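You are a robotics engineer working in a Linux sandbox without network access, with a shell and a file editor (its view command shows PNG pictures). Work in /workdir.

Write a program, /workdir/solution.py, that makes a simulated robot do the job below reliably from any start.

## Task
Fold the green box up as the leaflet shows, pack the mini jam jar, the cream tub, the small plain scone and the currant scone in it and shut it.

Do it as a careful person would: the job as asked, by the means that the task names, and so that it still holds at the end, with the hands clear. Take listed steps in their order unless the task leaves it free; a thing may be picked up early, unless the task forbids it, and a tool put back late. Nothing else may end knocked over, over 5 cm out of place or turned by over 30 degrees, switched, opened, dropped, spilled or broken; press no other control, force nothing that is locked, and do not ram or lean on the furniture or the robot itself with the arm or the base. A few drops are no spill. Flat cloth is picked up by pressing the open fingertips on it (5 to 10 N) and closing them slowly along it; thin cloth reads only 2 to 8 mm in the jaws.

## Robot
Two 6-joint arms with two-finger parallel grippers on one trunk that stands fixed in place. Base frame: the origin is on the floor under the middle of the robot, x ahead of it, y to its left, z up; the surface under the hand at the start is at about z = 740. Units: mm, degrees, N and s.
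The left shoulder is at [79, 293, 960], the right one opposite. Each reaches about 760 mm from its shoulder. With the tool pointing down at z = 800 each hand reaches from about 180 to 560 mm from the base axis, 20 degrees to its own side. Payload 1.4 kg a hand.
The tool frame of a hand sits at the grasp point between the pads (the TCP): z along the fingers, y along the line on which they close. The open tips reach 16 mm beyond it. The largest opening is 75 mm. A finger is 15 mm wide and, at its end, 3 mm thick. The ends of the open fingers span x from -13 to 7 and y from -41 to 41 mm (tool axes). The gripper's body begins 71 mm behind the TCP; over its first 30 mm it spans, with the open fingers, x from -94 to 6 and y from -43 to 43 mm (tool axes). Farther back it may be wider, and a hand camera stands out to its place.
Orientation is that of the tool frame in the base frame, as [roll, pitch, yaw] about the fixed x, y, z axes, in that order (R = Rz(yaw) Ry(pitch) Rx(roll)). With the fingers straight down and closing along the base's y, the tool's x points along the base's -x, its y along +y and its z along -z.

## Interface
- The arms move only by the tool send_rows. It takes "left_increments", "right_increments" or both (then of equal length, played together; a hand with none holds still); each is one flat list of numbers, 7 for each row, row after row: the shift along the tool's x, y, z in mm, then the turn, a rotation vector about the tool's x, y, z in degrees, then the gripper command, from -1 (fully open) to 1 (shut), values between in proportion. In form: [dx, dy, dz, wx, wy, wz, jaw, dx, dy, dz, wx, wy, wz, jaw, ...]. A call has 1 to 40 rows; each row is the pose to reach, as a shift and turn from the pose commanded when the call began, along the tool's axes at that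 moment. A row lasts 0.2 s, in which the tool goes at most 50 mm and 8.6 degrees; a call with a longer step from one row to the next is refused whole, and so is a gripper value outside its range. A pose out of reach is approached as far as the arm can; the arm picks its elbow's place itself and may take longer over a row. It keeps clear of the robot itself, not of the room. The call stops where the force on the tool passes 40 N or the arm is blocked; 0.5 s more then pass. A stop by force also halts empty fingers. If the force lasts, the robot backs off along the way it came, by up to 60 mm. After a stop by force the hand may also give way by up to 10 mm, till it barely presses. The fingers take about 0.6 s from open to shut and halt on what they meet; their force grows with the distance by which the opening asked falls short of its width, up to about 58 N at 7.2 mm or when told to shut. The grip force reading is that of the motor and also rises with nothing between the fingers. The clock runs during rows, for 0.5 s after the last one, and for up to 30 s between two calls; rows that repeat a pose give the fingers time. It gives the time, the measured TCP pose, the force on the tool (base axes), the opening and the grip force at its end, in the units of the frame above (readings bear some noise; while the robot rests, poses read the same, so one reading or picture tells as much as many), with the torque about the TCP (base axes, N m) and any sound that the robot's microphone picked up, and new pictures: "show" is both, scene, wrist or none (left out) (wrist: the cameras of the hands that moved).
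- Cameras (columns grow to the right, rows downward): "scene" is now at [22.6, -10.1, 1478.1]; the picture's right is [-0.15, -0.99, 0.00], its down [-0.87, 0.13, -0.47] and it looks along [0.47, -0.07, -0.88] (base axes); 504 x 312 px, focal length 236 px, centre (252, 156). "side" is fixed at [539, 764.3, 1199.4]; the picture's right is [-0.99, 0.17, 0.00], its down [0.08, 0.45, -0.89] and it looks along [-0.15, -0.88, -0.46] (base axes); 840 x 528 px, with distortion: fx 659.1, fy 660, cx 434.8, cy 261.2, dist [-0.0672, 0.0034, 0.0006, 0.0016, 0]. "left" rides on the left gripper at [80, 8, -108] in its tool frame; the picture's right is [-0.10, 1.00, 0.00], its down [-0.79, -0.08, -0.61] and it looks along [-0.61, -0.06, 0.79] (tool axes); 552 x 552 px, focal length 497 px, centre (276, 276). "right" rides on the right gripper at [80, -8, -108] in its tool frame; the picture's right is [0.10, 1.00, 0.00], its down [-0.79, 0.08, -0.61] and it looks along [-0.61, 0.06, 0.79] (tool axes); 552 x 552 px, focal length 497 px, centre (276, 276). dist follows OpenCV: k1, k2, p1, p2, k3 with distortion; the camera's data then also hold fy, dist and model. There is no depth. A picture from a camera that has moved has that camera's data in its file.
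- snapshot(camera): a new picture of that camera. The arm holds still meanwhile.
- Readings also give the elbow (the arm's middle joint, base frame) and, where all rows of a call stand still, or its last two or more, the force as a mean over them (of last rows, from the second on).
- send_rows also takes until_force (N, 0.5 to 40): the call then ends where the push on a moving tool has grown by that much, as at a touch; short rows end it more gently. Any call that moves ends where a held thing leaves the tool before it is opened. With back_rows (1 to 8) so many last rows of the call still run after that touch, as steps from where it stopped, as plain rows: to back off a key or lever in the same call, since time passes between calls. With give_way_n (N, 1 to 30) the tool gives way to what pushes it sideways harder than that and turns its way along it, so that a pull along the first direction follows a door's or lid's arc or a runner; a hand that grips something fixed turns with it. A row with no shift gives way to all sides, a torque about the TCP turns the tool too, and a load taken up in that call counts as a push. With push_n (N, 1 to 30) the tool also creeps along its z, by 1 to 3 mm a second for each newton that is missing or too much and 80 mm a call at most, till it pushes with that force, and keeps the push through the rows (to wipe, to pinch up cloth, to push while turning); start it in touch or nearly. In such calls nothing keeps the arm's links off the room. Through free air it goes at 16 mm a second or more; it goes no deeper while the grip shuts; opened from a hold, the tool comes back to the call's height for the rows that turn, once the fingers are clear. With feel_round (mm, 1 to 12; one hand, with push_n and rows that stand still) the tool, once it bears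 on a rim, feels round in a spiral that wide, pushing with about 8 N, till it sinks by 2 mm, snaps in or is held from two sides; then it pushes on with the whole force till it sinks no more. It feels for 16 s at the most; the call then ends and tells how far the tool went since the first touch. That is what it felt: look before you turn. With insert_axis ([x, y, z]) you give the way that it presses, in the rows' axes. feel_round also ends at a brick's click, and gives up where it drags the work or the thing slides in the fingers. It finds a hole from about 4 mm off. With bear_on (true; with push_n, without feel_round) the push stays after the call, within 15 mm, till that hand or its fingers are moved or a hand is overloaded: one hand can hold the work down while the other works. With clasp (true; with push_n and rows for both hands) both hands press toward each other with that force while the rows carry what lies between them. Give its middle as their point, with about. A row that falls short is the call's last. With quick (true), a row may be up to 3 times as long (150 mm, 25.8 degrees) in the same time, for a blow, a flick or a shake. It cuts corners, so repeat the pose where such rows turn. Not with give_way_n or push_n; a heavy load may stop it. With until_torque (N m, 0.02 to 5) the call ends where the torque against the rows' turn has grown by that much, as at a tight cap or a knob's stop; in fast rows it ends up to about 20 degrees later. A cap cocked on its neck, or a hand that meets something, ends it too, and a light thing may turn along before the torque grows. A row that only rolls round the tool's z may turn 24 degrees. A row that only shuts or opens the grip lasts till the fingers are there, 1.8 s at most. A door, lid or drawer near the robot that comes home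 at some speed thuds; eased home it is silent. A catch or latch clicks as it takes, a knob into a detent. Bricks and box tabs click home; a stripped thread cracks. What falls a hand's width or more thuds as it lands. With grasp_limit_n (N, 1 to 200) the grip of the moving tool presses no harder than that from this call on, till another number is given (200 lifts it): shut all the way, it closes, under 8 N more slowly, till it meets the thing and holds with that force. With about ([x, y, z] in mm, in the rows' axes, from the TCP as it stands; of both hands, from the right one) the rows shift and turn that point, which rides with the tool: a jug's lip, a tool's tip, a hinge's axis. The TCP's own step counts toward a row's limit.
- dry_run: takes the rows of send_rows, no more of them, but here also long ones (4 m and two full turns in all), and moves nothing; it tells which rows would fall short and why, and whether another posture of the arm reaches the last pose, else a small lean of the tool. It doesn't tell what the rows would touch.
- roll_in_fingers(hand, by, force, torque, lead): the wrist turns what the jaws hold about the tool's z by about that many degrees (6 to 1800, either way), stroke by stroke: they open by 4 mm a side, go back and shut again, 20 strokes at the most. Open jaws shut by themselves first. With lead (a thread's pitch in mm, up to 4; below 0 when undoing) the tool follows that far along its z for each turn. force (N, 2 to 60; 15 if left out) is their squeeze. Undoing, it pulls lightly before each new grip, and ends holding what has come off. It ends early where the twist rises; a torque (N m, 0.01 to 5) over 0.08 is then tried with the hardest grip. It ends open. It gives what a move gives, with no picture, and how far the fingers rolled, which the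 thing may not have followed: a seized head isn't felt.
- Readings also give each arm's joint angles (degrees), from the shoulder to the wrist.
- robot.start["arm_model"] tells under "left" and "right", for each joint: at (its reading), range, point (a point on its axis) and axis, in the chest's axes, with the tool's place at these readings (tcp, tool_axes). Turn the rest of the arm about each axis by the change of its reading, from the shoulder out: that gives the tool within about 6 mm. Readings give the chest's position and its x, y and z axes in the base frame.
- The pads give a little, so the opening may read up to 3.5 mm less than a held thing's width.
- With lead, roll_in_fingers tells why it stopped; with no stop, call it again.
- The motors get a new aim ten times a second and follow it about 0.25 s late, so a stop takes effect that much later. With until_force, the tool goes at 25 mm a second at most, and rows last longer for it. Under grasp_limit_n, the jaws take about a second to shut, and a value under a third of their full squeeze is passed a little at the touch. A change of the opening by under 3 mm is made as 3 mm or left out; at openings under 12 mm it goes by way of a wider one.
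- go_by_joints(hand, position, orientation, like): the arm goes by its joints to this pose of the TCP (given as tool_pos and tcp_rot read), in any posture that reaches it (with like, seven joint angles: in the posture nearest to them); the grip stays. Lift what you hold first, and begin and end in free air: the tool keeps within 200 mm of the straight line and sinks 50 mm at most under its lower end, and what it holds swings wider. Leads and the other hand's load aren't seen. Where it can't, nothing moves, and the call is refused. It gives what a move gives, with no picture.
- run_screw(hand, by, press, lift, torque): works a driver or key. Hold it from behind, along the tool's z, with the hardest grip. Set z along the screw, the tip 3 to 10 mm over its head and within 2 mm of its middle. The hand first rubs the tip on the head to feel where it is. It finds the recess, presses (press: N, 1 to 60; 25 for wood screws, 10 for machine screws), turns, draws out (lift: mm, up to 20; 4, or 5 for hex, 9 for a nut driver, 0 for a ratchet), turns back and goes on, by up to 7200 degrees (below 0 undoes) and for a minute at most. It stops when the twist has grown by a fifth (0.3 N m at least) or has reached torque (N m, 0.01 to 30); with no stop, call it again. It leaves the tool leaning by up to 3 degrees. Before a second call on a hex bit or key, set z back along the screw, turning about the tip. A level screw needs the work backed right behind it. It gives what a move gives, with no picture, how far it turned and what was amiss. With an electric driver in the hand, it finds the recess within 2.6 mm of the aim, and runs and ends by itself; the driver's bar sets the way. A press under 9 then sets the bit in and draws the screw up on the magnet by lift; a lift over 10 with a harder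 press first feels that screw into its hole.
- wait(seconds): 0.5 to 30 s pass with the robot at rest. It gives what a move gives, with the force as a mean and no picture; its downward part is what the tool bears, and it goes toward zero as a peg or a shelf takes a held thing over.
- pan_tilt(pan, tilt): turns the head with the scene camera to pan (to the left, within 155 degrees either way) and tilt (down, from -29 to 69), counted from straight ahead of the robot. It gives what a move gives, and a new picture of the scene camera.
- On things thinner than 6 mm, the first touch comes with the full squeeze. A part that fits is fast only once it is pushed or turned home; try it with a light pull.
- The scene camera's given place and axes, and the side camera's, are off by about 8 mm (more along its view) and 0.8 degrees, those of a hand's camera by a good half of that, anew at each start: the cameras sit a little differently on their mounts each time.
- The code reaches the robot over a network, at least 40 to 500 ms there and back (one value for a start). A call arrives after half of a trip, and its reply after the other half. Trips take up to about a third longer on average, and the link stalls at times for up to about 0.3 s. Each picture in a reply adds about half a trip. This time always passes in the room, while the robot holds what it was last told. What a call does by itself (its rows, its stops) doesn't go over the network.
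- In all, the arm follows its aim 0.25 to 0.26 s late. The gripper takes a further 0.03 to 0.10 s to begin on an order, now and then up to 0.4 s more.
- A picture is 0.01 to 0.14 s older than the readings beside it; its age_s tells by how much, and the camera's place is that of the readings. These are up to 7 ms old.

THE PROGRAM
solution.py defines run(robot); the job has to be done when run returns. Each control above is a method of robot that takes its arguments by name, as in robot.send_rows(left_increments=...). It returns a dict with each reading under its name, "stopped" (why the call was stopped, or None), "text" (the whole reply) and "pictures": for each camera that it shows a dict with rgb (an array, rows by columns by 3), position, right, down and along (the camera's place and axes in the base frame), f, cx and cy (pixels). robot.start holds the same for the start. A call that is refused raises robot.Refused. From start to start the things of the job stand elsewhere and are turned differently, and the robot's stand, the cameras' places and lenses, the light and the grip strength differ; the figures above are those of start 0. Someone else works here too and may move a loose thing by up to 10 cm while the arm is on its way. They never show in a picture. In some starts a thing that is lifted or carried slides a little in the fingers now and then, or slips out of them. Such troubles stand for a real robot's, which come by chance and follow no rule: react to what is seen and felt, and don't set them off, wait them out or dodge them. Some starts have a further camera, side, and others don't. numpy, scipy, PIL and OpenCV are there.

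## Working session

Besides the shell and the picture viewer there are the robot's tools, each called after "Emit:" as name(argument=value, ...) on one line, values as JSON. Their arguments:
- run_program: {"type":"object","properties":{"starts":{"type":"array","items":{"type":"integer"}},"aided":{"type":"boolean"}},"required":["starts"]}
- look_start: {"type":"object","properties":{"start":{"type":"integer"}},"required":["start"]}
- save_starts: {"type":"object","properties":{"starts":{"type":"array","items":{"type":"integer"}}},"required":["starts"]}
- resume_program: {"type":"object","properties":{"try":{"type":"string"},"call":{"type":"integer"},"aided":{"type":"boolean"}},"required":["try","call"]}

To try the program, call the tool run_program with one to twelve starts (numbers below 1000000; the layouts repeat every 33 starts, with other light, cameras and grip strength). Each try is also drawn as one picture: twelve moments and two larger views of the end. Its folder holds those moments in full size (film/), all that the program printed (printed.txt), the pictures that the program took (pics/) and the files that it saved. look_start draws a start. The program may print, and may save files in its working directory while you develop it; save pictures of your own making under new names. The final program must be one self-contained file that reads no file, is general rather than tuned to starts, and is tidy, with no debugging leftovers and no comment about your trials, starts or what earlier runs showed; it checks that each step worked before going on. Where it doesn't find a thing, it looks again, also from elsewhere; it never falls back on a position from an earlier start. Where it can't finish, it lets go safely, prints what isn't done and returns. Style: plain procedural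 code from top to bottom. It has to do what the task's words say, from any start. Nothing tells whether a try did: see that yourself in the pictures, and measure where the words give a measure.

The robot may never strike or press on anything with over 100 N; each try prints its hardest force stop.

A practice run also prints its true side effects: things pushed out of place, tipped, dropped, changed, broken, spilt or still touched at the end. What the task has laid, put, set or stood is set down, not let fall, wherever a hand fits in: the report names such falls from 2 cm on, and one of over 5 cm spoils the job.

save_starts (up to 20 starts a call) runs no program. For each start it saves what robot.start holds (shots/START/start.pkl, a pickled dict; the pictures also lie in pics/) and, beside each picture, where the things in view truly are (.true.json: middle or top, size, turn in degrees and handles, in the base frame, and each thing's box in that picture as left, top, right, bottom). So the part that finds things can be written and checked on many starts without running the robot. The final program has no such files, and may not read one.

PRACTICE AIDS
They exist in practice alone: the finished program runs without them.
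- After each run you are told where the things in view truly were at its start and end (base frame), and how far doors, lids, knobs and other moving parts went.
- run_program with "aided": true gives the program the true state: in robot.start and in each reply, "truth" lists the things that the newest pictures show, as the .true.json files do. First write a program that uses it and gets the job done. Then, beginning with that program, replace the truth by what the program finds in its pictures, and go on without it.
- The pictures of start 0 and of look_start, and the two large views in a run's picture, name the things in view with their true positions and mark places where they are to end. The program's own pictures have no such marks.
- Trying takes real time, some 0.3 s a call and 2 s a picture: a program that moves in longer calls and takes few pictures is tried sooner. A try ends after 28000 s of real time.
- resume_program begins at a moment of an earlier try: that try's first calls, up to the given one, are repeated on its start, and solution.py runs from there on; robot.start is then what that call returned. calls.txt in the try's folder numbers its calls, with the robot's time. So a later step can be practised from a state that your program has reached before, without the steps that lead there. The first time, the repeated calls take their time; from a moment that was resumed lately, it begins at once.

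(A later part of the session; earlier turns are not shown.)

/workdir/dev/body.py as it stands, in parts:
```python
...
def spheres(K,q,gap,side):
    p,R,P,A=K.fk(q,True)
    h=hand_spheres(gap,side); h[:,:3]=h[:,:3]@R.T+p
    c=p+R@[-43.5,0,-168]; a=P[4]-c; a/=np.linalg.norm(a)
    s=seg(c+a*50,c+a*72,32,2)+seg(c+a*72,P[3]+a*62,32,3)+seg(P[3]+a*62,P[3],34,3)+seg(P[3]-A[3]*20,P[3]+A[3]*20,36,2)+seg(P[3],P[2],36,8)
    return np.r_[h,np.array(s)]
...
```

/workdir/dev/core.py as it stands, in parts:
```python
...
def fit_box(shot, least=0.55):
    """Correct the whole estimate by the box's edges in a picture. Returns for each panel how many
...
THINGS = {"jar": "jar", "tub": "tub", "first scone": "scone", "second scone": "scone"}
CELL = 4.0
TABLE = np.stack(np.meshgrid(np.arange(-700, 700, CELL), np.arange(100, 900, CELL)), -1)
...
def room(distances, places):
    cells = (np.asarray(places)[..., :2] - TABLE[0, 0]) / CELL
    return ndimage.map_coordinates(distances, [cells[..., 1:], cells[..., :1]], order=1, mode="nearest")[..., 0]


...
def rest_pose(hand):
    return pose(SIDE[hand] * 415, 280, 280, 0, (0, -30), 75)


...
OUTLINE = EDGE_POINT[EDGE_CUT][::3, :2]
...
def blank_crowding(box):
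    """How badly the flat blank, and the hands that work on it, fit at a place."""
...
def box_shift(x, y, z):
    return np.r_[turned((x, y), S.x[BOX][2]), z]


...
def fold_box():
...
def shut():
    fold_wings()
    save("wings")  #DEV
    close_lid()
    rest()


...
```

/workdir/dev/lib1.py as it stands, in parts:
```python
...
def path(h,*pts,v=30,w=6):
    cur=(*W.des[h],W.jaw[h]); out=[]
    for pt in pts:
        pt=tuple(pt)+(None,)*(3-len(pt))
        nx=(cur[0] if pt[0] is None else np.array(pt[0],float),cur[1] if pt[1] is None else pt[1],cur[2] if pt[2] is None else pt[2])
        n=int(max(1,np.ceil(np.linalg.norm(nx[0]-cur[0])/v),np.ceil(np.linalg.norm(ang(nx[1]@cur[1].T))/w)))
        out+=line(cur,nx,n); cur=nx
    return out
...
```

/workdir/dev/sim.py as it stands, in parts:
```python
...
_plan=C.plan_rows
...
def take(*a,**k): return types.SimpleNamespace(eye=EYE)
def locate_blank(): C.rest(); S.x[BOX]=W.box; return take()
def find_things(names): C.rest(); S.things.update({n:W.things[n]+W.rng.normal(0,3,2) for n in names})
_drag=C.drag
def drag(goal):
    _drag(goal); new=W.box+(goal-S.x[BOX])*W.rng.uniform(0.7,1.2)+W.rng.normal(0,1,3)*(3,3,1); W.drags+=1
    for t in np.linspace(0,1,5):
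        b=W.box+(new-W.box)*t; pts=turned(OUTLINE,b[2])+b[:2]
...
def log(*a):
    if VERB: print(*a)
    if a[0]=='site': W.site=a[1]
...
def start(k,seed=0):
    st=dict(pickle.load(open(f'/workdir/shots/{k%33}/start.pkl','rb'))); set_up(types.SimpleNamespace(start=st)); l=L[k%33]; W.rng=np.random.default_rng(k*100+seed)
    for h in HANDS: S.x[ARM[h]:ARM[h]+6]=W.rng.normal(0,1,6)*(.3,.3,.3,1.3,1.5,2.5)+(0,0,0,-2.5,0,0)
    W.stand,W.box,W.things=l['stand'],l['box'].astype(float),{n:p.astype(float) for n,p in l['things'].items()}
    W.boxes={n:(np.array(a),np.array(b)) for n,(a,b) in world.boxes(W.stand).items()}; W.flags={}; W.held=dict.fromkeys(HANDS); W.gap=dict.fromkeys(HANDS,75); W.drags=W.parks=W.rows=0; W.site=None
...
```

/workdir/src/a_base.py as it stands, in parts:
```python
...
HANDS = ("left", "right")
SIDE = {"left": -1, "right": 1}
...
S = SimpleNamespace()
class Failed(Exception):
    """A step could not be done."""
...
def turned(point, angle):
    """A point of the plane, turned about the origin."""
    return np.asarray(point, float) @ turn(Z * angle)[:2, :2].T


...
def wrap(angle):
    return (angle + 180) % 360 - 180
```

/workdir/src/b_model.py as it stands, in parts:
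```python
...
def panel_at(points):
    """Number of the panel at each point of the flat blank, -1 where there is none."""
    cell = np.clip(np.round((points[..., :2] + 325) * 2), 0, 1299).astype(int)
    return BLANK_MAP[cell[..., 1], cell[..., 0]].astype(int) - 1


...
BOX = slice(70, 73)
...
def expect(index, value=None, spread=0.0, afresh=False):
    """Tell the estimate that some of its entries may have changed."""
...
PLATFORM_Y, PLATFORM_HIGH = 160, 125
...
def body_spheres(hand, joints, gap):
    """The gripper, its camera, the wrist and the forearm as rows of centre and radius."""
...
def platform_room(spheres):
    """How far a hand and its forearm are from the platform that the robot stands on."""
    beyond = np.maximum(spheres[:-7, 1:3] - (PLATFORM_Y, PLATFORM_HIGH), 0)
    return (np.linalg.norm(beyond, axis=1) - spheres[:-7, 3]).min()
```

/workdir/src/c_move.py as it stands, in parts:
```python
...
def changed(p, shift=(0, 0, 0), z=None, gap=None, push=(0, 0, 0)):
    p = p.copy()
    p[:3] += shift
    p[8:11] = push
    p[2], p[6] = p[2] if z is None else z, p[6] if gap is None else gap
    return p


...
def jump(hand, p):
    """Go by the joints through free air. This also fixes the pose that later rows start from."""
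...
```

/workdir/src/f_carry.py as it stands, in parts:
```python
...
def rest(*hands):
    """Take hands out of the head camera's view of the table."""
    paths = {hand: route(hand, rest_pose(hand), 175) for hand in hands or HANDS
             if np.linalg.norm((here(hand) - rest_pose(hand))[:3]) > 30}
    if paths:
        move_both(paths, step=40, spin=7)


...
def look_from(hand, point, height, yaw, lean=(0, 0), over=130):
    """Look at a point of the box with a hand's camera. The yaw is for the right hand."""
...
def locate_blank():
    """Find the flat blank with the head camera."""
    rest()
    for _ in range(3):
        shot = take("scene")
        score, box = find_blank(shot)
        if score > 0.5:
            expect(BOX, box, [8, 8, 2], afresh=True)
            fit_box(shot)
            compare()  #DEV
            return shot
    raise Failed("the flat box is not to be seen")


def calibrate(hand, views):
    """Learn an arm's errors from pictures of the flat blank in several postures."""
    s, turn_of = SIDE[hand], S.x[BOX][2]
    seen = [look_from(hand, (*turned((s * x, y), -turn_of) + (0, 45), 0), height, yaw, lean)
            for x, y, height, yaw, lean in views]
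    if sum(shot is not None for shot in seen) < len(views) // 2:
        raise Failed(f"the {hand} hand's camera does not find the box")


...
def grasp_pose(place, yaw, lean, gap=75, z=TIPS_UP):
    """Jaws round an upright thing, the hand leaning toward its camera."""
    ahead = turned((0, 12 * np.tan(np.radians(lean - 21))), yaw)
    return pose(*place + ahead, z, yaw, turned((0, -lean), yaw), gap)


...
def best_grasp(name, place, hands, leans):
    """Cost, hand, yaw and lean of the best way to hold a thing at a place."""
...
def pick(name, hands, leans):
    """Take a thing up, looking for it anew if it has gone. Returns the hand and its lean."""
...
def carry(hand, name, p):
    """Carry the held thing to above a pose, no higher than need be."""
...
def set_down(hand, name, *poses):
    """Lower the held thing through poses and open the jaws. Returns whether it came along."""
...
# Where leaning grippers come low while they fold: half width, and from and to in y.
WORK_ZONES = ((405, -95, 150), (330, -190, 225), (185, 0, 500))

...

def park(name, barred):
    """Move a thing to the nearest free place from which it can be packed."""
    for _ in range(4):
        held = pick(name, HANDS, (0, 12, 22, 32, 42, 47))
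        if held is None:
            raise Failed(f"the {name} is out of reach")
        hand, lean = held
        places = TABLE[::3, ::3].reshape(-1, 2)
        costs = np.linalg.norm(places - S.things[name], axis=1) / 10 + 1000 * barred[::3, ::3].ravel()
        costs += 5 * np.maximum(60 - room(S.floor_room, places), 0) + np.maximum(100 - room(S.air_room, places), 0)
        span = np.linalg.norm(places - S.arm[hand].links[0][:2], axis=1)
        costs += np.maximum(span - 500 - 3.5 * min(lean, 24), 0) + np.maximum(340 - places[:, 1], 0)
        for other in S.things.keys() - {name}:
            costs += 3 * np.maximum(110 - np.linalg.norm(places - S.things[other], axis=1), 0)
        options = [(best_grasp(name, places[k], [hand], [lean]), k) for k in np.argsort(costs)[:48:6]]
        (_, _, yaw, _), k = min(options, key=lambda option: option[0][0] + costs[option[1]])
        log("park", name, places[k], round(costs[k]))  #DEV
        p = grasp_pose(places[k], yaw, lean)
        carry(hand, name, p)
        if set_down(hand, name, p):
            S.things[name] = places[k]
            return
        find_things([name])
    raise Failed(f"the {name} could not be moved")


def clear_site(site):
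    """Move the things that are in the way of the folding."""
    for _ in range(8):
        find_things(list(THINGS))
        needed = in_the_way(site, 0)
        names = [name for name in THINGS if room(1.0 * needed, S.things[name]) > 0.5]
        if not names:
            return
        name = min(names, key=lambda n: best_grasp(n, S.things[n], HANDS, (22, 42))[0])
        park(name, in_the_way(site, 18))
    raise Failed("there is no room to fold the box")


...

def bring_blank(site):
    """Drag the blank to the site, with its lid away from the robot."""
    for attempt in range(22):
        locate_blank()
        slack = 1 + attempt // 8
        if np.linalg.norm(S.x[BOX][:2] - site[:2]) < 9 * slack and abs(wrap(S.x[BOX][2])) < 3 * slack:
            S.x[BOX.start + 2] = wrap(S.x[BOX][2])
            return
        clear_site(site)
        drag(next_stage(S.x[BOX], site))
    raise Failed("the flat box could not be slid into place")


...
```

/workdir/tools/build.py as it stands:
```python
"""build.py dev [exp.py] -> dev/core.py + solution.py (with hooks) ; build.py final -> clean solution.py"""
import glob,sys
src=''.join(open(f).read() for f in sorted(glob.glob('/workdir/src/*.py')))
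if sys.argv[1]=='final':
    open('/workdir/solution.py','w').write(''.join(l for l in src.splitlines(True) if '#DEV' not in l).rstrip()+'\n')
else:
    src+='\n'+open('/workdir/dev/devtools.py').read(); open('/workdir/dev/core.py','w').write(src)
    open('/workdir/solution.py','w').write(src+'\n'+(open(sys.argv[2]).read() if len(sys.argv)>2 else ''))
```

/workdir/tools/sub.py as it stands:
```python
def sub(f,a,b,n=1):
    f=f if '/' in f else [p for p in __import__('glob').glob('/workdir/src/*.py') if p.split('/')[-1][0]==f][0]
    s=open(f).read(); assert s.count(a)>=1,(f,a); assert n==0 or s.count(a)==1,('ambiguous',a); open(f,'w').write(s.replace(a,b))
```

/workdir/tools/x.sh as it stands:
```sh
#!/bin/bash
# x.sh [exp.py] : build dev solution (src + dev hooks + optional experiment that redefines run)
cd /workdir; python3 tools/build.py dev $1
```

```bash
cd /workdir && python3 - <<'E'
import sys; sys.path.insert(0,'tools')
from sub import sub
sub('f','''    hands = np.array([(-300, 30), (300, 30), (-175, 185), (175, 185)]) + box[:2]
    return (np.sum(np.maximum(22 - room(S.air_room, points), 0) ** 2)
            + np.sum(np.maximum(PLATFORM_Y + 10 - points[:, 1], 0) ** 2)
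            + np.sum(np.maximum((80, 80, 40, 40) - room(S.air_room, hands), 0) ** 2))
''','''    return (np.sum(np.maximum(18 - room(S.air_room, points), 0) ** 2)
            + np.sum(np.maximum(PLATFORM_Y + 10 - points[:, 1], 0) ** 2))
''')
sub('f','''"""How badly the flat blank, and the hands that work on it, fit at a place."""''','''"""How badly the flat blank fits at a place."""''')
sub('f','''    sites = [np.array([x, y, 0.0]) for x in range(-120, 81, 10) for y in range(395, 411, 5)]
    return min(sites, key=lambda b: blank_crowding(b) + 0.05 * b[0] ** 2 + 0.5 * (b[1] - 400) ** 2)
''','''    """Where the blank has room, and so have the hands that lean out to either side of it."""
    def cost(site):
        hands = np.array([(-315, 20), (315, 20), (130, 130)]) + site[:2]
        return (blank_crowding(site) + 8 * np.sum(np.maximum((90, 90, 50) - room(S.air_room, hands), 0) ** 2)
                + 0.03 * site[0] ** 2 + 2 * (site[1] - 400) ** 2)

    return min((np.array([x, y, 0.0]) for x in range(-130, 101, 5) for y in (395, 400, 405)), key=cost)
''')
sub('f','''    if platform_room(spheres) < 12:
''','''    if platform_room(spheres) < 12 or (spheres[:, 0] + spheres[:, 3]).max() > S.table_end - 15:
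''')
sub('e','''    taken[:front + 8] = False
''','''    S.table_end = TABLE[0, -1, 0] - CELL * np.median(np.argmax(~taken[front + 8:front + 70, ::-1], axis=1))
    taken[:front + 8] = False
''')
sub('g','''changed(under, box_shift(s * 45, 0, 10)), 115)''','''changed(under, box_shift(s * 36, 0, 10)), 115)''')
E
tools/x.sh; time python3 dev/sim.py ready
```

```text
0 site [ 40. 400.   0.] drags 2 parks 4 rows 636 calls 65 
    gleaf park/set_down 4 ('gleaf', [-364, 616, 26, 27, 10, -20])
    gleaf find_things/rest 2 ('gleaf', [-374, 549, 196, 21, 8, -22])
    bend carry/bring -17 ('left', [-244, 652, 100, -95, -22, 2])
    bend set_down/bring -17 ('left', [-244, 652, 89, -95, -22, 2])
    bend set_down/set_jaws -14 ('left', [-244, 652, 11, -95, -22, 2])
    bend park/set_down -10 ('left', [-244, 652, 22, -95, -22, -3])
1 site [ -5. 400.   0.] drags 10 parks 3 rows 1076 calls 95 
    platform drag/drag 0 [3, 284, 3, 0, 25, 0]
    blank-leaflet bring_blank/drag 0 [-101, 432, -57]
2 site [ 40. 400.   0.] drags 1 parks 3 rows 474 calls 50 
3 site [-70. 400.   0.] drags 3 parks 3 rows 621 calls 60 
4 site [-60. 400.   0.] drags 3 parks 4 rows 671 calls 70 
    bend carry/bring -15 ('left', [-328, 652, 66, -87, -22, -1])
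    bend set_down/bring -15 ('left', [-328, 652, 55, -87, -22, -1])
    bend set_down/set_jaws -14 ('left', [-328, 652, 11, -87, -22, -1])
    bend park/set_down -9 ('left', [-328, 652, 22, -87, -22, -6])
    blank-leaflet bring_blank/drag 0 [-60, 437, 9]
5 site [ 40. 400.   0.] drags 1 parks 3 rows 510 calls 50 
7 site [  0. 400.   0.] drags 2 parks 3 rows 536 calls 55 
6 site [ -5. 400.   0.] drags 3 parks 4 rows 670 calls 70 
9 site [ 40. 400.   0.] drags 2 parks 4 rows 624 calls 65 
    bend carry/bring -19 ('left', [-220, 664, 66, -98, -22, 3])
    bend set_down/bring -18 ('left', [-220, 664, 55, -98, -22, 3])
    bend set_down/set_jaws -17 ('left', [-220, 664, 11, -98, -22, 3])
    bend park/set_down -13 ('left', [-220, 664, 22, -98, -22, -2])
8 site [  0. 400.   0.] drags 3 parks 4 rows 677 calls 70 
    bend carry/bring -21 ('left', [-280, 652, 160, -92, -22, 1])
    bend set_down/bring -20 ('left', [-280, 652, 149, -92, -22, 1])
    bend set_down/set_jaws -13 ('left', [-280, 652, 11, -92, -22, 1])
    bend park/set_down -9 ('left', [-280, 652, 22, -92, -22, -4])
10 site [  0. 400.   0.] drags 3 parks 3 rows 592 calls 60 
11 site [ 40. 400.   0.] drags 4 parks 4 rows 766 calls 75 
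    bend carry/bring -17 ('left', [-208, 652, 66, -99, -22, 3])
    bend set_down/bring -16 ('left', [-208, 652, 55, -99, -22, 3])
    bend set_down/set_jaws -15 ('left', [-208, 652, 11, -99, -22, 3])
    bend park/set_down -11 ('left', [-208, 652, 22, -99, -22, -1])
    blank-leaflet bring_blank/drag 0 [135, 330, -37]
    blank-platform bring_blank/drag -16 [135, 330, -37]
12 site [ 40. 400.   0.] drags 1 parks 4 rows 565 calls 60 
    bend carry/bring -17 ('left', [-208, 652, 66, -99, -22, 3])
    bend set_down/bring -16 ('left', [-208, 652, 55, -99, -22, 3])
    bend set_down/set_jaws -15 ('left', [-208, 652, 11, -99, -22, 3])
    bend park/set_down -10 ('left', [-208, 652, 22, -99, -22, -1])
13 site [ -5. 400.   0.] drags 2 parks 4 rows 661 calls 65 
    bend carry/bring -21 ('left', [-268, 652, 160, -93, -22, 1])
    bend set_down/bring -20 ('left', [-268, 652, 149, -93, -22, 1])
    bend set_down/set_jaws -14 ('left', [-268, 652, 11, -93, -22, 1])
    bend park/set_down -9 ('left', [-268, 652, 22, -93, -22, -3])
    blank-leaflet bring_blank/drag 0 [6, 329, -15]
14 site [ 40. 400.   0.] drags 1 parks 4 rows 583 calls 60 
    bend carry/bring -21 ('left', [-292, 652, 160, -91, -22, 0])
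    bend set_down/bring -20 ('left', [-292, 652, 149, -91, -22, 0])
    gleaf set_down/bring 1 ('gleaf', [-292, 652, 11, -91, -22, 0])
    bend set_down/set_jaws -13 ('left', [-292, 652, 11, -91, -22, 0])
    gleaf set_down/set_jaws 1 ('gleaf', [-292, 652, 11, -91, -22, 0])
    bend park/set_down -9 ('left', [-292, 652, 22, -91, -22, -4])
    gleaf park/set_down 1 ('gleaf', [-292, 652, 22, -91, -22, -4])
15 site [  0. 400.   0.] drags 1 parks 4 rows 547 calls 60 
16 site [ 90. 400.   0.] drags 1 parks 2 rows 399 calls 40 
18 site [  0. 400.   0.] drags 3 parks 2 rows 522 calls 50 
17 site [-60. 400.   0.] drags 2 parks 4 rows 620 calls 65 
    bend carry/bring -15 ('left', [-292, 652, 66, -91, -22, 0])
    bend set_down/bring -15 ('left', [-292, 652, 55, -91, -22, 0])
    bend set_down/set_jaws -13 ('left', [-292, 652, 11, -91, -22, 0])
    bend park/set_down -9 ('left', [-292, 652, 22, -91, -22, -4])
    blank-leaflet bring_blank/drag 5 [-64, 387, -3]
19 site [  0. 400.   0.] drags 3 parks 2 rows 522 calls 50 
20 site [-65. 400.   0.] drags 4 parks 4 rows 742 calls 75 
21 site [ 90. 400.   0.] drags 2 parks 3 rows 586 calls 55 
    bend carry/bring -20 ('left', [-160, 652, 100, -103, -21, 5])
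    bend set_down/bring -20 ('left', [-160, 652, 89, -103, -21, 5])
    bend set_down/set_jaws -17 ('left', [-160, 652, 11, -103, -21, 5])
    bend park/set_down -13 ('left', [-160, 652, 22, -103, -22, 1])
22 site [  0. 400.   0.] drags 3 parks 3 rows 578 calls 60 
24 site [ 40. 400.   0.] drags 1 parks 3 rows 522 calls 50 
    bend carry/bring -21 ('left', [-292, 652, 160, -91, -22, 0])
    bend set_down/bring -20 ('left', [-292, 652, 149, -91, -22, 0])
    gleaf set_down/bring 1 ('gleaf', [-292, 652, 11, -91, -22, 0])
    bend set_down/set_jaws -13 ('left', [-292, 652, 11, -91, -22, 0])
    gleaf set_down/set_jaws 1 ('gleaf', [-292, 652, 11, -91, -22, 0])
    bend park/set_down -9 ('left', [-292, 652, 22, -91, -22, -4])
    gleaf park/set_down 1 ('gleaf', [-292, 652, 22, -91, -22, -4])
23 site [  0. 400.   0.] drags 4 parks 4 rows 765 calls 75 
25 site [  0. 400.   0.] drags 1 parks 4 rows 572 calls 60 
    bend carry/bring -15 ('left', [-256, 652, 66, -94, -22, 2])
    bend set_down/bring -15 ('left', [-256, 652, 55, -94, -22, 2])
    bend set_down/set_jaws -14 ('left', [-256, 652, 11, -94, -22, 2])
    bend park/set_down -9 ('left', [-256, 652, 22, -94, -22, -3])
26 site [  0. 400.   0.] drags 3 parks 4 rows 634 calls 70 
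27 site [  0. 400.   0.] drags 1 parks 2 rows 402 calls 40 
28 site [  0. 400.   0.] drags 2 parks 3 rows 518 calls 55 
30 site [  0. 400.   0.] drags 3 parks 2 rows 517 calls 50 
29 site [-115.  395.    0.] drags 4 parks 4 rows 852 calls 75 
    blank-leaflet bring_blank/drag 0 [-117, 396, -2]
32 site [ -5. 400.   0.] drags 3 parks 4 rows 696 calls 70 
    blank-platform bring_blank/drag -30 [1, 309, 35]
31 site [  0. 400.   0.] drags 3 parks 4 rows 713 calls 70 
    bend carry/bring -19 ('left', [-352, 640, 160, -85, -22, -2])
    bend set_down/bring -18 ('left', [-352, 640, 149, -85, -22, -2])
    bend set_down/set_jaws -14 ('left', [-244, 652, 11, -95, -22, 2])
    bend park/set_down -9 ('left', [-244, 652, 22, -95, -22, -3])
real	2m1.496s
user	3m57.441s
sys	0m1.434s
```

```bash
cd /workdir && cat > /tmp/t.py <<'E'
import sys; sys.path.insert(0,'/workdir/dev')
from sim import *
import sim
G=np.stack(np.meshgrid(np.arange(-460,461,20.),np.arange(-260,441,20.)),-1); M=np.full(G.shape[:2],99.); who=np.full(G.shape[:2],'.',object)
tags={'press_floor':'p','draw_up_ear':'d','fold_back_ear':'b','swing_back_wall':'s','fold_front_wall':'f','hold_front':'h','fold_front_ear':'e','raise_side':'R','roll_side':'o','seat_side':'t','fold_wing':'w','rock_back':'k'}
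def plan2(hand,poses,step,spin):
    rows=sim._plan(hand,poses,step,spin); names=[f.name for f in traceback.extract_stack()]; t=next((tags[n] for n in names[::-1] if n in tags),'x')
    for r in rows:
        sp=body_spheres(hand,r[2],r[1][6]); sp=sp[sp[:,2]-sp[:,3]<60]
        if len(sp):
            v=(np.hypot(np.maximum(np.linalg.norm(G[...,None,:]+(0,400)-sp[:,:2],axis=-1)-26,0),np.maximum(sp[:,2]-42,0))-sp[:,3]).min(-1)
            who[v<M]=t; np.minimum(M,v,out=M)
    return rows
C.plan_rows=plan2
start(2,3)
for h in HANDS: jump(h,rest_pose(h))
S.x[BOX]=(0,400,0); W.things={}
C.fold_box(); S.packed=list(THINGS); C.shut()
ob=np.linalg.norm(G[...,None,:]-OUTLINE,axis=-1).min(-1)
for i in range(len(G))[::-1]: print(f'{G[i,0,1]:5.0f} '+''.join('#' if panel_at(G[i,j])>=0 else who[i,j] if M[i,j]<10 else '+' if ob[i,j]<36 else '|' if G[i,j,0]%100==0 else '.' for j in range(G.shape[1])))
E
python3 /tmp/t.py
```

```text
  440 ...|....|....|....|....|....|....|....|....|...
  420 ...|....|....|....|....|....|....|....|....|...
  400 ...|....|....|....|....|....|....|....|....|...
  380 ...|....|....|....|....|....|....|....|....|...
  360 ...|....|....|....|....|....|....|....|....|...
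  340 ...|....|....|....|+++++++++|....|....|....|...
  320 ...|....|....|....+++++++++++....|....|....|...
  300 ...|....|....|...++#########++...|....|....|...
  280 ...|....|....|...++#########++...|....|....|...
  260 ...|....|....|..+++#########+++..|....|....|...
  240 ...|....|....|.++++#########++++.|....|....|...
  220 ...|....|....|++###############++|bbb.|....|...
  200 ...|....|.bbb|++###############ddbbbbb|....|...
  180 ...|....|bbbbbb+###############ddbbbbbb....|...
  160 ...|....bbbbbbb++#############ddbbbbbbb....|...
  140 ...|....bbbbbbbbpp###########dddbbbbbbb....|...
  120 ...|....bbbbbbbbp#############dbbbbbbbb....|...
  100 ...|...Rbbbbbbbb###############ddbbbbbbR...|...
   80 ...|RRRRRbbbbbbb###############dddbbbbRRRRR|...
   60 ...|RRRRRRbbbbb#################ddbbbRRRRRR|...
   40 ...|RRRRRRRR#######################RRRRRRRR|...
   20 ...|RRRRRRRR#######################RRRRRRRR|...
    0 ...|RRRRRRRR#######################RRRRRRRR|...
  -20 ...|RRRRRRRR#######################RRRRRRRR|...
  -40 ...|RRRRRRRR#######################RRRRRRRR|...
  -60 ...|.Roooooooox#################xooooooooR.|...
  -80 ...|..ooooo+++xt###############xx+++ooooo..|...
 -100 ...|...RRR...|ee###############xxx...RRR...|...
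 -120 ...|...RRR...|+es######f######sxx|...RRR...|...
 -140 ...|...RRR...|.ssssstt+ffftssxxx.|...RRR...|...
 -160 ...|....R....|.ttssttt+ffftttxxxx|....R....|...
 -180 ...|....|....|ttttttt..|.ftttxxxx|....|....|...
 -200 ...|....|....|.ttttt...|...ttxxxxx....|....|...
 -220 ...|....|....|.ttttt...|...ttxxxx|....|....|...
 -240 ...|....|....|....|....|....|xxxx|....|....|...
 -260 ...|....|....|....|....|....|....|....|....|...
```

```bash
cd /workdir && python3 - <<'E'
import sys; sys.path.insert(0,'tools')
from sub import sub
s=open('src/f_carry.py').read()
a=s.index('def park(name, barred):'); b=s.index('def clear_site(site):')
s=s[:a]+'''def parking_place(name, barred, hand, lean):
    """Cost and pose of the nearest free place to which a hand with this lean can bring a thing."""
    places = TABLE[::3, ::3].reshape(-1, 2)
    costs = np.linalg.norm(places - S.things[name], axis=1) / 20 + 1000 * barred[::3, ::3].ravel()
    costs += 5 * np.maximum(50 - room(S.floor_room, places), 0) + np.maximum(100 - room(S.air_room, places), 0)
    span = np.linalg.norm(places - S.arm[hand].links[0][:2], axis=1)
    costs += np.maximum(span - 455 - 4.5 * lean, 0) + np.maximum(span - 540, 0) / 10 + np.maximum(340 - places[:, 1], 0)
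    for other in S.things.keys() - {name}:
        costs += 3 * np.maximum(110 - np.linalg.norm(places - S.things[other], axis=1), 0)
    options = [(best_grasp(name, places[k], [hand], [lean]), k) for k in np.argsort(costs)[:40:8]]
    (cost, _, yaw, _), k = min(options, key=lambda option: option[0][0] + costs[option[1]])
    return cost + costs[k], places[k], grasp_pose(places[k], yaw, lean)


def park(name, barred):
    """Move a thing out of the barred cells of the table's map."""
    for _ in range(5):
        grasps = [best_grasp(name, S.things[name], [hand], [lean]) for hand in HANDS for lean in (5, 14, 22, 32, 42, 47)]
        plans = [(cost + parking_place(name, barred, hand, lean)[0], hand, lean)
                 for cost, hand, _, lean in grasps if cost < min(grasps)[0] + 12]
        if not plans:
            raise Failed(f"the {name} is out of reach")
        cost, hand, lean = min(plans)
        if pick(name, [hand], [lean]):
            _, place, p = parking_place(name, barred, hand, lean)
            log("park", name, place, round(cost), lean)  #DEV
            carry(hand, name, p)
            if set_down(hand, name, p):
                S.things[name] = place
                return
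        find_things([name])
    raise Failed(f"the {name} could not be moved")


'''+s[b:]
open('src/f_carry.py','w').write(s)
sub('f','WORK_ZONES = ((405, -95, 150), (330, -190, 225), (185, 0, 500))','WORK_ZONES = ((395, -100, 110), (330, -175, 215), (200, -260, 500))')
sub('f','''def calibrate(hand, views):
    """Learn an arm's errors from pictures of the flat blank in several postures."""
    s, turn_of = SIDE[hand], S.x[BOX][2]
    seen = [look_from(hand, (*turned((s * x, y), -turn_of) + (0, 45), 0), height, yaw, lean)
            for x, y, height, yaw, lean in views]
    if sum(shot is not None for shot in seen) < len(views) // 2:
        raise Failed(f"the {hand} hand's camera does not find the box")
''','''def calibrate():
    """Learn the arms' errors from pictures of the flat blank in several postures."""
    views = ((0, 20, 150, 0, (0, 0)), (60, -25, 110, 70, (0, 0)), (110, 15, 100, 0, (20, -10)),
             (0, -35, 90, 100, (0, -15)), (80, 105, 100, -30, (10, -25)))
    for hand, s in SIDE.items():
        for _ in range(3):
            locate_blank()
            seen = [look_from(hand, (*turned((s * x, y), -S.x[BOX][2]) + (0, 45), 0), height, yaw, lean)
                    for x, y, height, yaw, lean in views]
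            if sum(shot is not None for shot in seen) > 1:
                break
        else:
            raise Failed(f"the {hand} hand's camera does not find the box")
''')
sub('f','''    locate_blank()
    for hand in HANDS:
        calibrate(hand, ((0, 20, 150, 0, (0, 0)), (60, -25, 110, 70, (0, 0)), (110, 15, 100, 0, (20, -10)),
                         (0, -35, 90, 100, (0, -15)), (80, 105, 100, -30, (10, -25))))
        rest(hand)
    shot = locate_blank()''','''    calibrate()
    shot = locate_blank()''')
sub('f','''    bring_blank(site)
    clear_site(site)
''','''    bring_blank(site)
    calibrate()
    bring_blank(site)
    clear_site(site)
''')
sub('f','''            expect(BOX, box, [8, 8, 2], afresh=True)
            fit_box(shot)
''','''            expect(BOX, box, [8, 8, 2], afresh=True)
            fit_box(shot)
            S.x[BOX.stop - 1] = wrap(S.x[BOX][2])
''')
sub('f','''abs(wrap(S.x[BOX][2])) < 3 * slack:
            S.x[BOX.start + 2] = wrap(S.x[BOX][2])
''','''abs(S.x[BOX][2]) < 3 * slack:
''')
E
sed -i "s/def locate_blank(): C.rest(); S.x\[BOX\]=W.box;/def locate_blank(): C.rest(); W.box[2]=wrap(W.box[2]); S.x[BOX]=W.box;/; s/        if pts\[:,1\].min()<150.*//" dev/sim.py
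tools/x.sh; time timeout 560 python3 dev/sim.py all > /tmp/all.txt; grep -v 'blank-leaflet\|bend start_back\|bend fold_' /tmp/all.txt | cut -c1-170
```

```text
0 site [ 40. 400.   0.] drags 2 parks 4 rows 3030 calls 320 
1 site [ -5. 400.   0.] drags 11 parks 3 rows 3483 calls 351 
    platform drag/drag 0 [3, 284, 3, 0, 25, 0]
2 site [ 40. 400.   0.] drags 1 parks 2 rows 2795 calls 291 
3 site [-70. 400.   0.] drags 3 parks 3 rows 2975 calls 311 
    arms fold_right/fold_front_ear 9 [-10, 336, 43, 15, 12, -8]
4 site [-60. 400.   0.] drags 3 parks 4 rows 3039 calls 321 
    arms fold_right/fold_front_ear 9 [-4, 336, 43, 15, 12, -8]
5 site [ 40. 400.   0.] drags 1 parks 3 rows 2877 calls 301 
6 site [ -5. 400.   0.] drags 3 parks 3 rows 2967 calls 311 
7 site [  0. 400.   0.] drags 2 parks 4 rows 2352 calls 233 FAILED the first scone is out of reach pack/pack_next/park/park
8 site [  0. 400.   0.] drags 3 parks 2 rows 2888 calls 301 
9 site [ 40. 400.   0.] drags 2 parks 4 rows 2973 calls 316 
10 site [  0. 400.   0.] drags 3 parks 3 rows 2981 calls 311 
11 site [ 40. 400.   0.] drags 4 parks 4 rows 3145 calls 326 
12 site [ 40. 400.   0.] drags 1 parks 4 rows 2943 calls 311 
13 site [ -5. 400.   0.] drags 2 parks 4 rows 3008 calls 316 
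    rack raise_side/travel 4 ('rack roof', [-261, 388, 14, 6, -49, -14])
14 site [ 40. 400.   0.] drags 1 parks 3 rows 2878 calls 301 
15 site [  0. 400.   0.] drags 1 parks 4 rows 2957 calls 313 
16 site [ 90. 400.   0.] drags 1 parks 2 rows 2856 calls 298 
    arms fold_left/fold_front_ear 9 [32, 336, 43, -15, -12, -8]
18 site [  0. 400.   0.] drags 3 parks 2 rows 2900 calls 301 
17 site [-60. 400.   0.] drags 2 parks 4 rows 2954 calls 316 
    rack raise_side/travel -12 ('rack roof', [-313, 388, 14, 6, -49, -14])
    rack fold_left/raise_side 3 ('rack roof', [-297, 388, 10, 6, -49, -14])
    arms fold_right/fold_front_ear 9 [-0, 336, 43, 15, 12, -8]
19 site [  0. 400.   0.] drags 3 parks 2 rows 2909 calls 301 
20 site [-65. 400.   0.] drags 3 parks 3 rows 3001 calls 311 
    rack raise_side/travel -12 ('rack roof', [-313, 388, 14, 6, -49, -14])
    rack fold_left/raise_side 4 ('rack roof', [-297, 388, 10, 6, -49, -14])
21 site [ 90. 400.   0.] drags 2 parks 3 rows 3031 calls 313 
    arms fold_left/fold_front_ear 9 [32, 336, 43, -15, -12, -8]
22 site [  0. 400.   0.] drags 3 parks 4 rows 3023 calls 321 
23 site [  0. 400.   0.] drags 4 parks 4 rows 3161 calls 326 
24 site [ 40. 400.   0.] drags 1 parks 3 rows 2835 calls 301 
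25 site [  0. 400.   0.] drags 1 parks 4 rows 2954 calls 313 
26 site [  0. 400.   0.] drags 3 parks 4 rows 3029 calls 321 
27 site [  0. 400.   0.] drags 1 parks 2 rows 2780 calls 291 
28 site [  0. 400.   0.] drags 2 parks 3 rows 2903 calls 306 
30 site [  0. 400.   0.] drags 3 parks 2 rows 2878 calls 301 
29 site [-115.  395.    0.] drags 4 parks 4 rows 3296 calls 333 
    rack raise_side/travel -31 ('rack roof', [-371, 388, 14, 6, -49, -14])
    rack fold_left/raise_side -14 ('rack roof', [-355, 388, 10, 6, -49, -14])
    bend close_lid/crush_tuck -7 ('right', [-123, 398, 229, 0, 22, 0])
31 site [  0. 400.   0.] drags 3 parks 3 rows 2968 calls 311 
32 site [ -5. 400.   0.] drags 3 parks 4 rows 3089 calls 321 
    rack raise_side/travel 5 ('rack roof', [-260, 388, 14, 6, -49, -14])
real	6m27.084s
user	12m24.875s
sys	0m14.948s
```

```bash
cd /workdir; ls; wc -l src/*.py; ls runs | tail -8
```

```text
dev
exp
pics
runs
shots
solution.py
src
start0
tools
view
   54 src/a_base.py
  243 src/b_model.py
  236 src/c_move.py
  231 src/d_see.py
  113 src/e_find.py
  406 src/f_carry.py
  466 src/g_fold.py
  284 src/h_shut.py
 2033 total
083_start2
084_start2
085_start2
086_start2
087_start1
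087_start11
087_start22
087_start29
```

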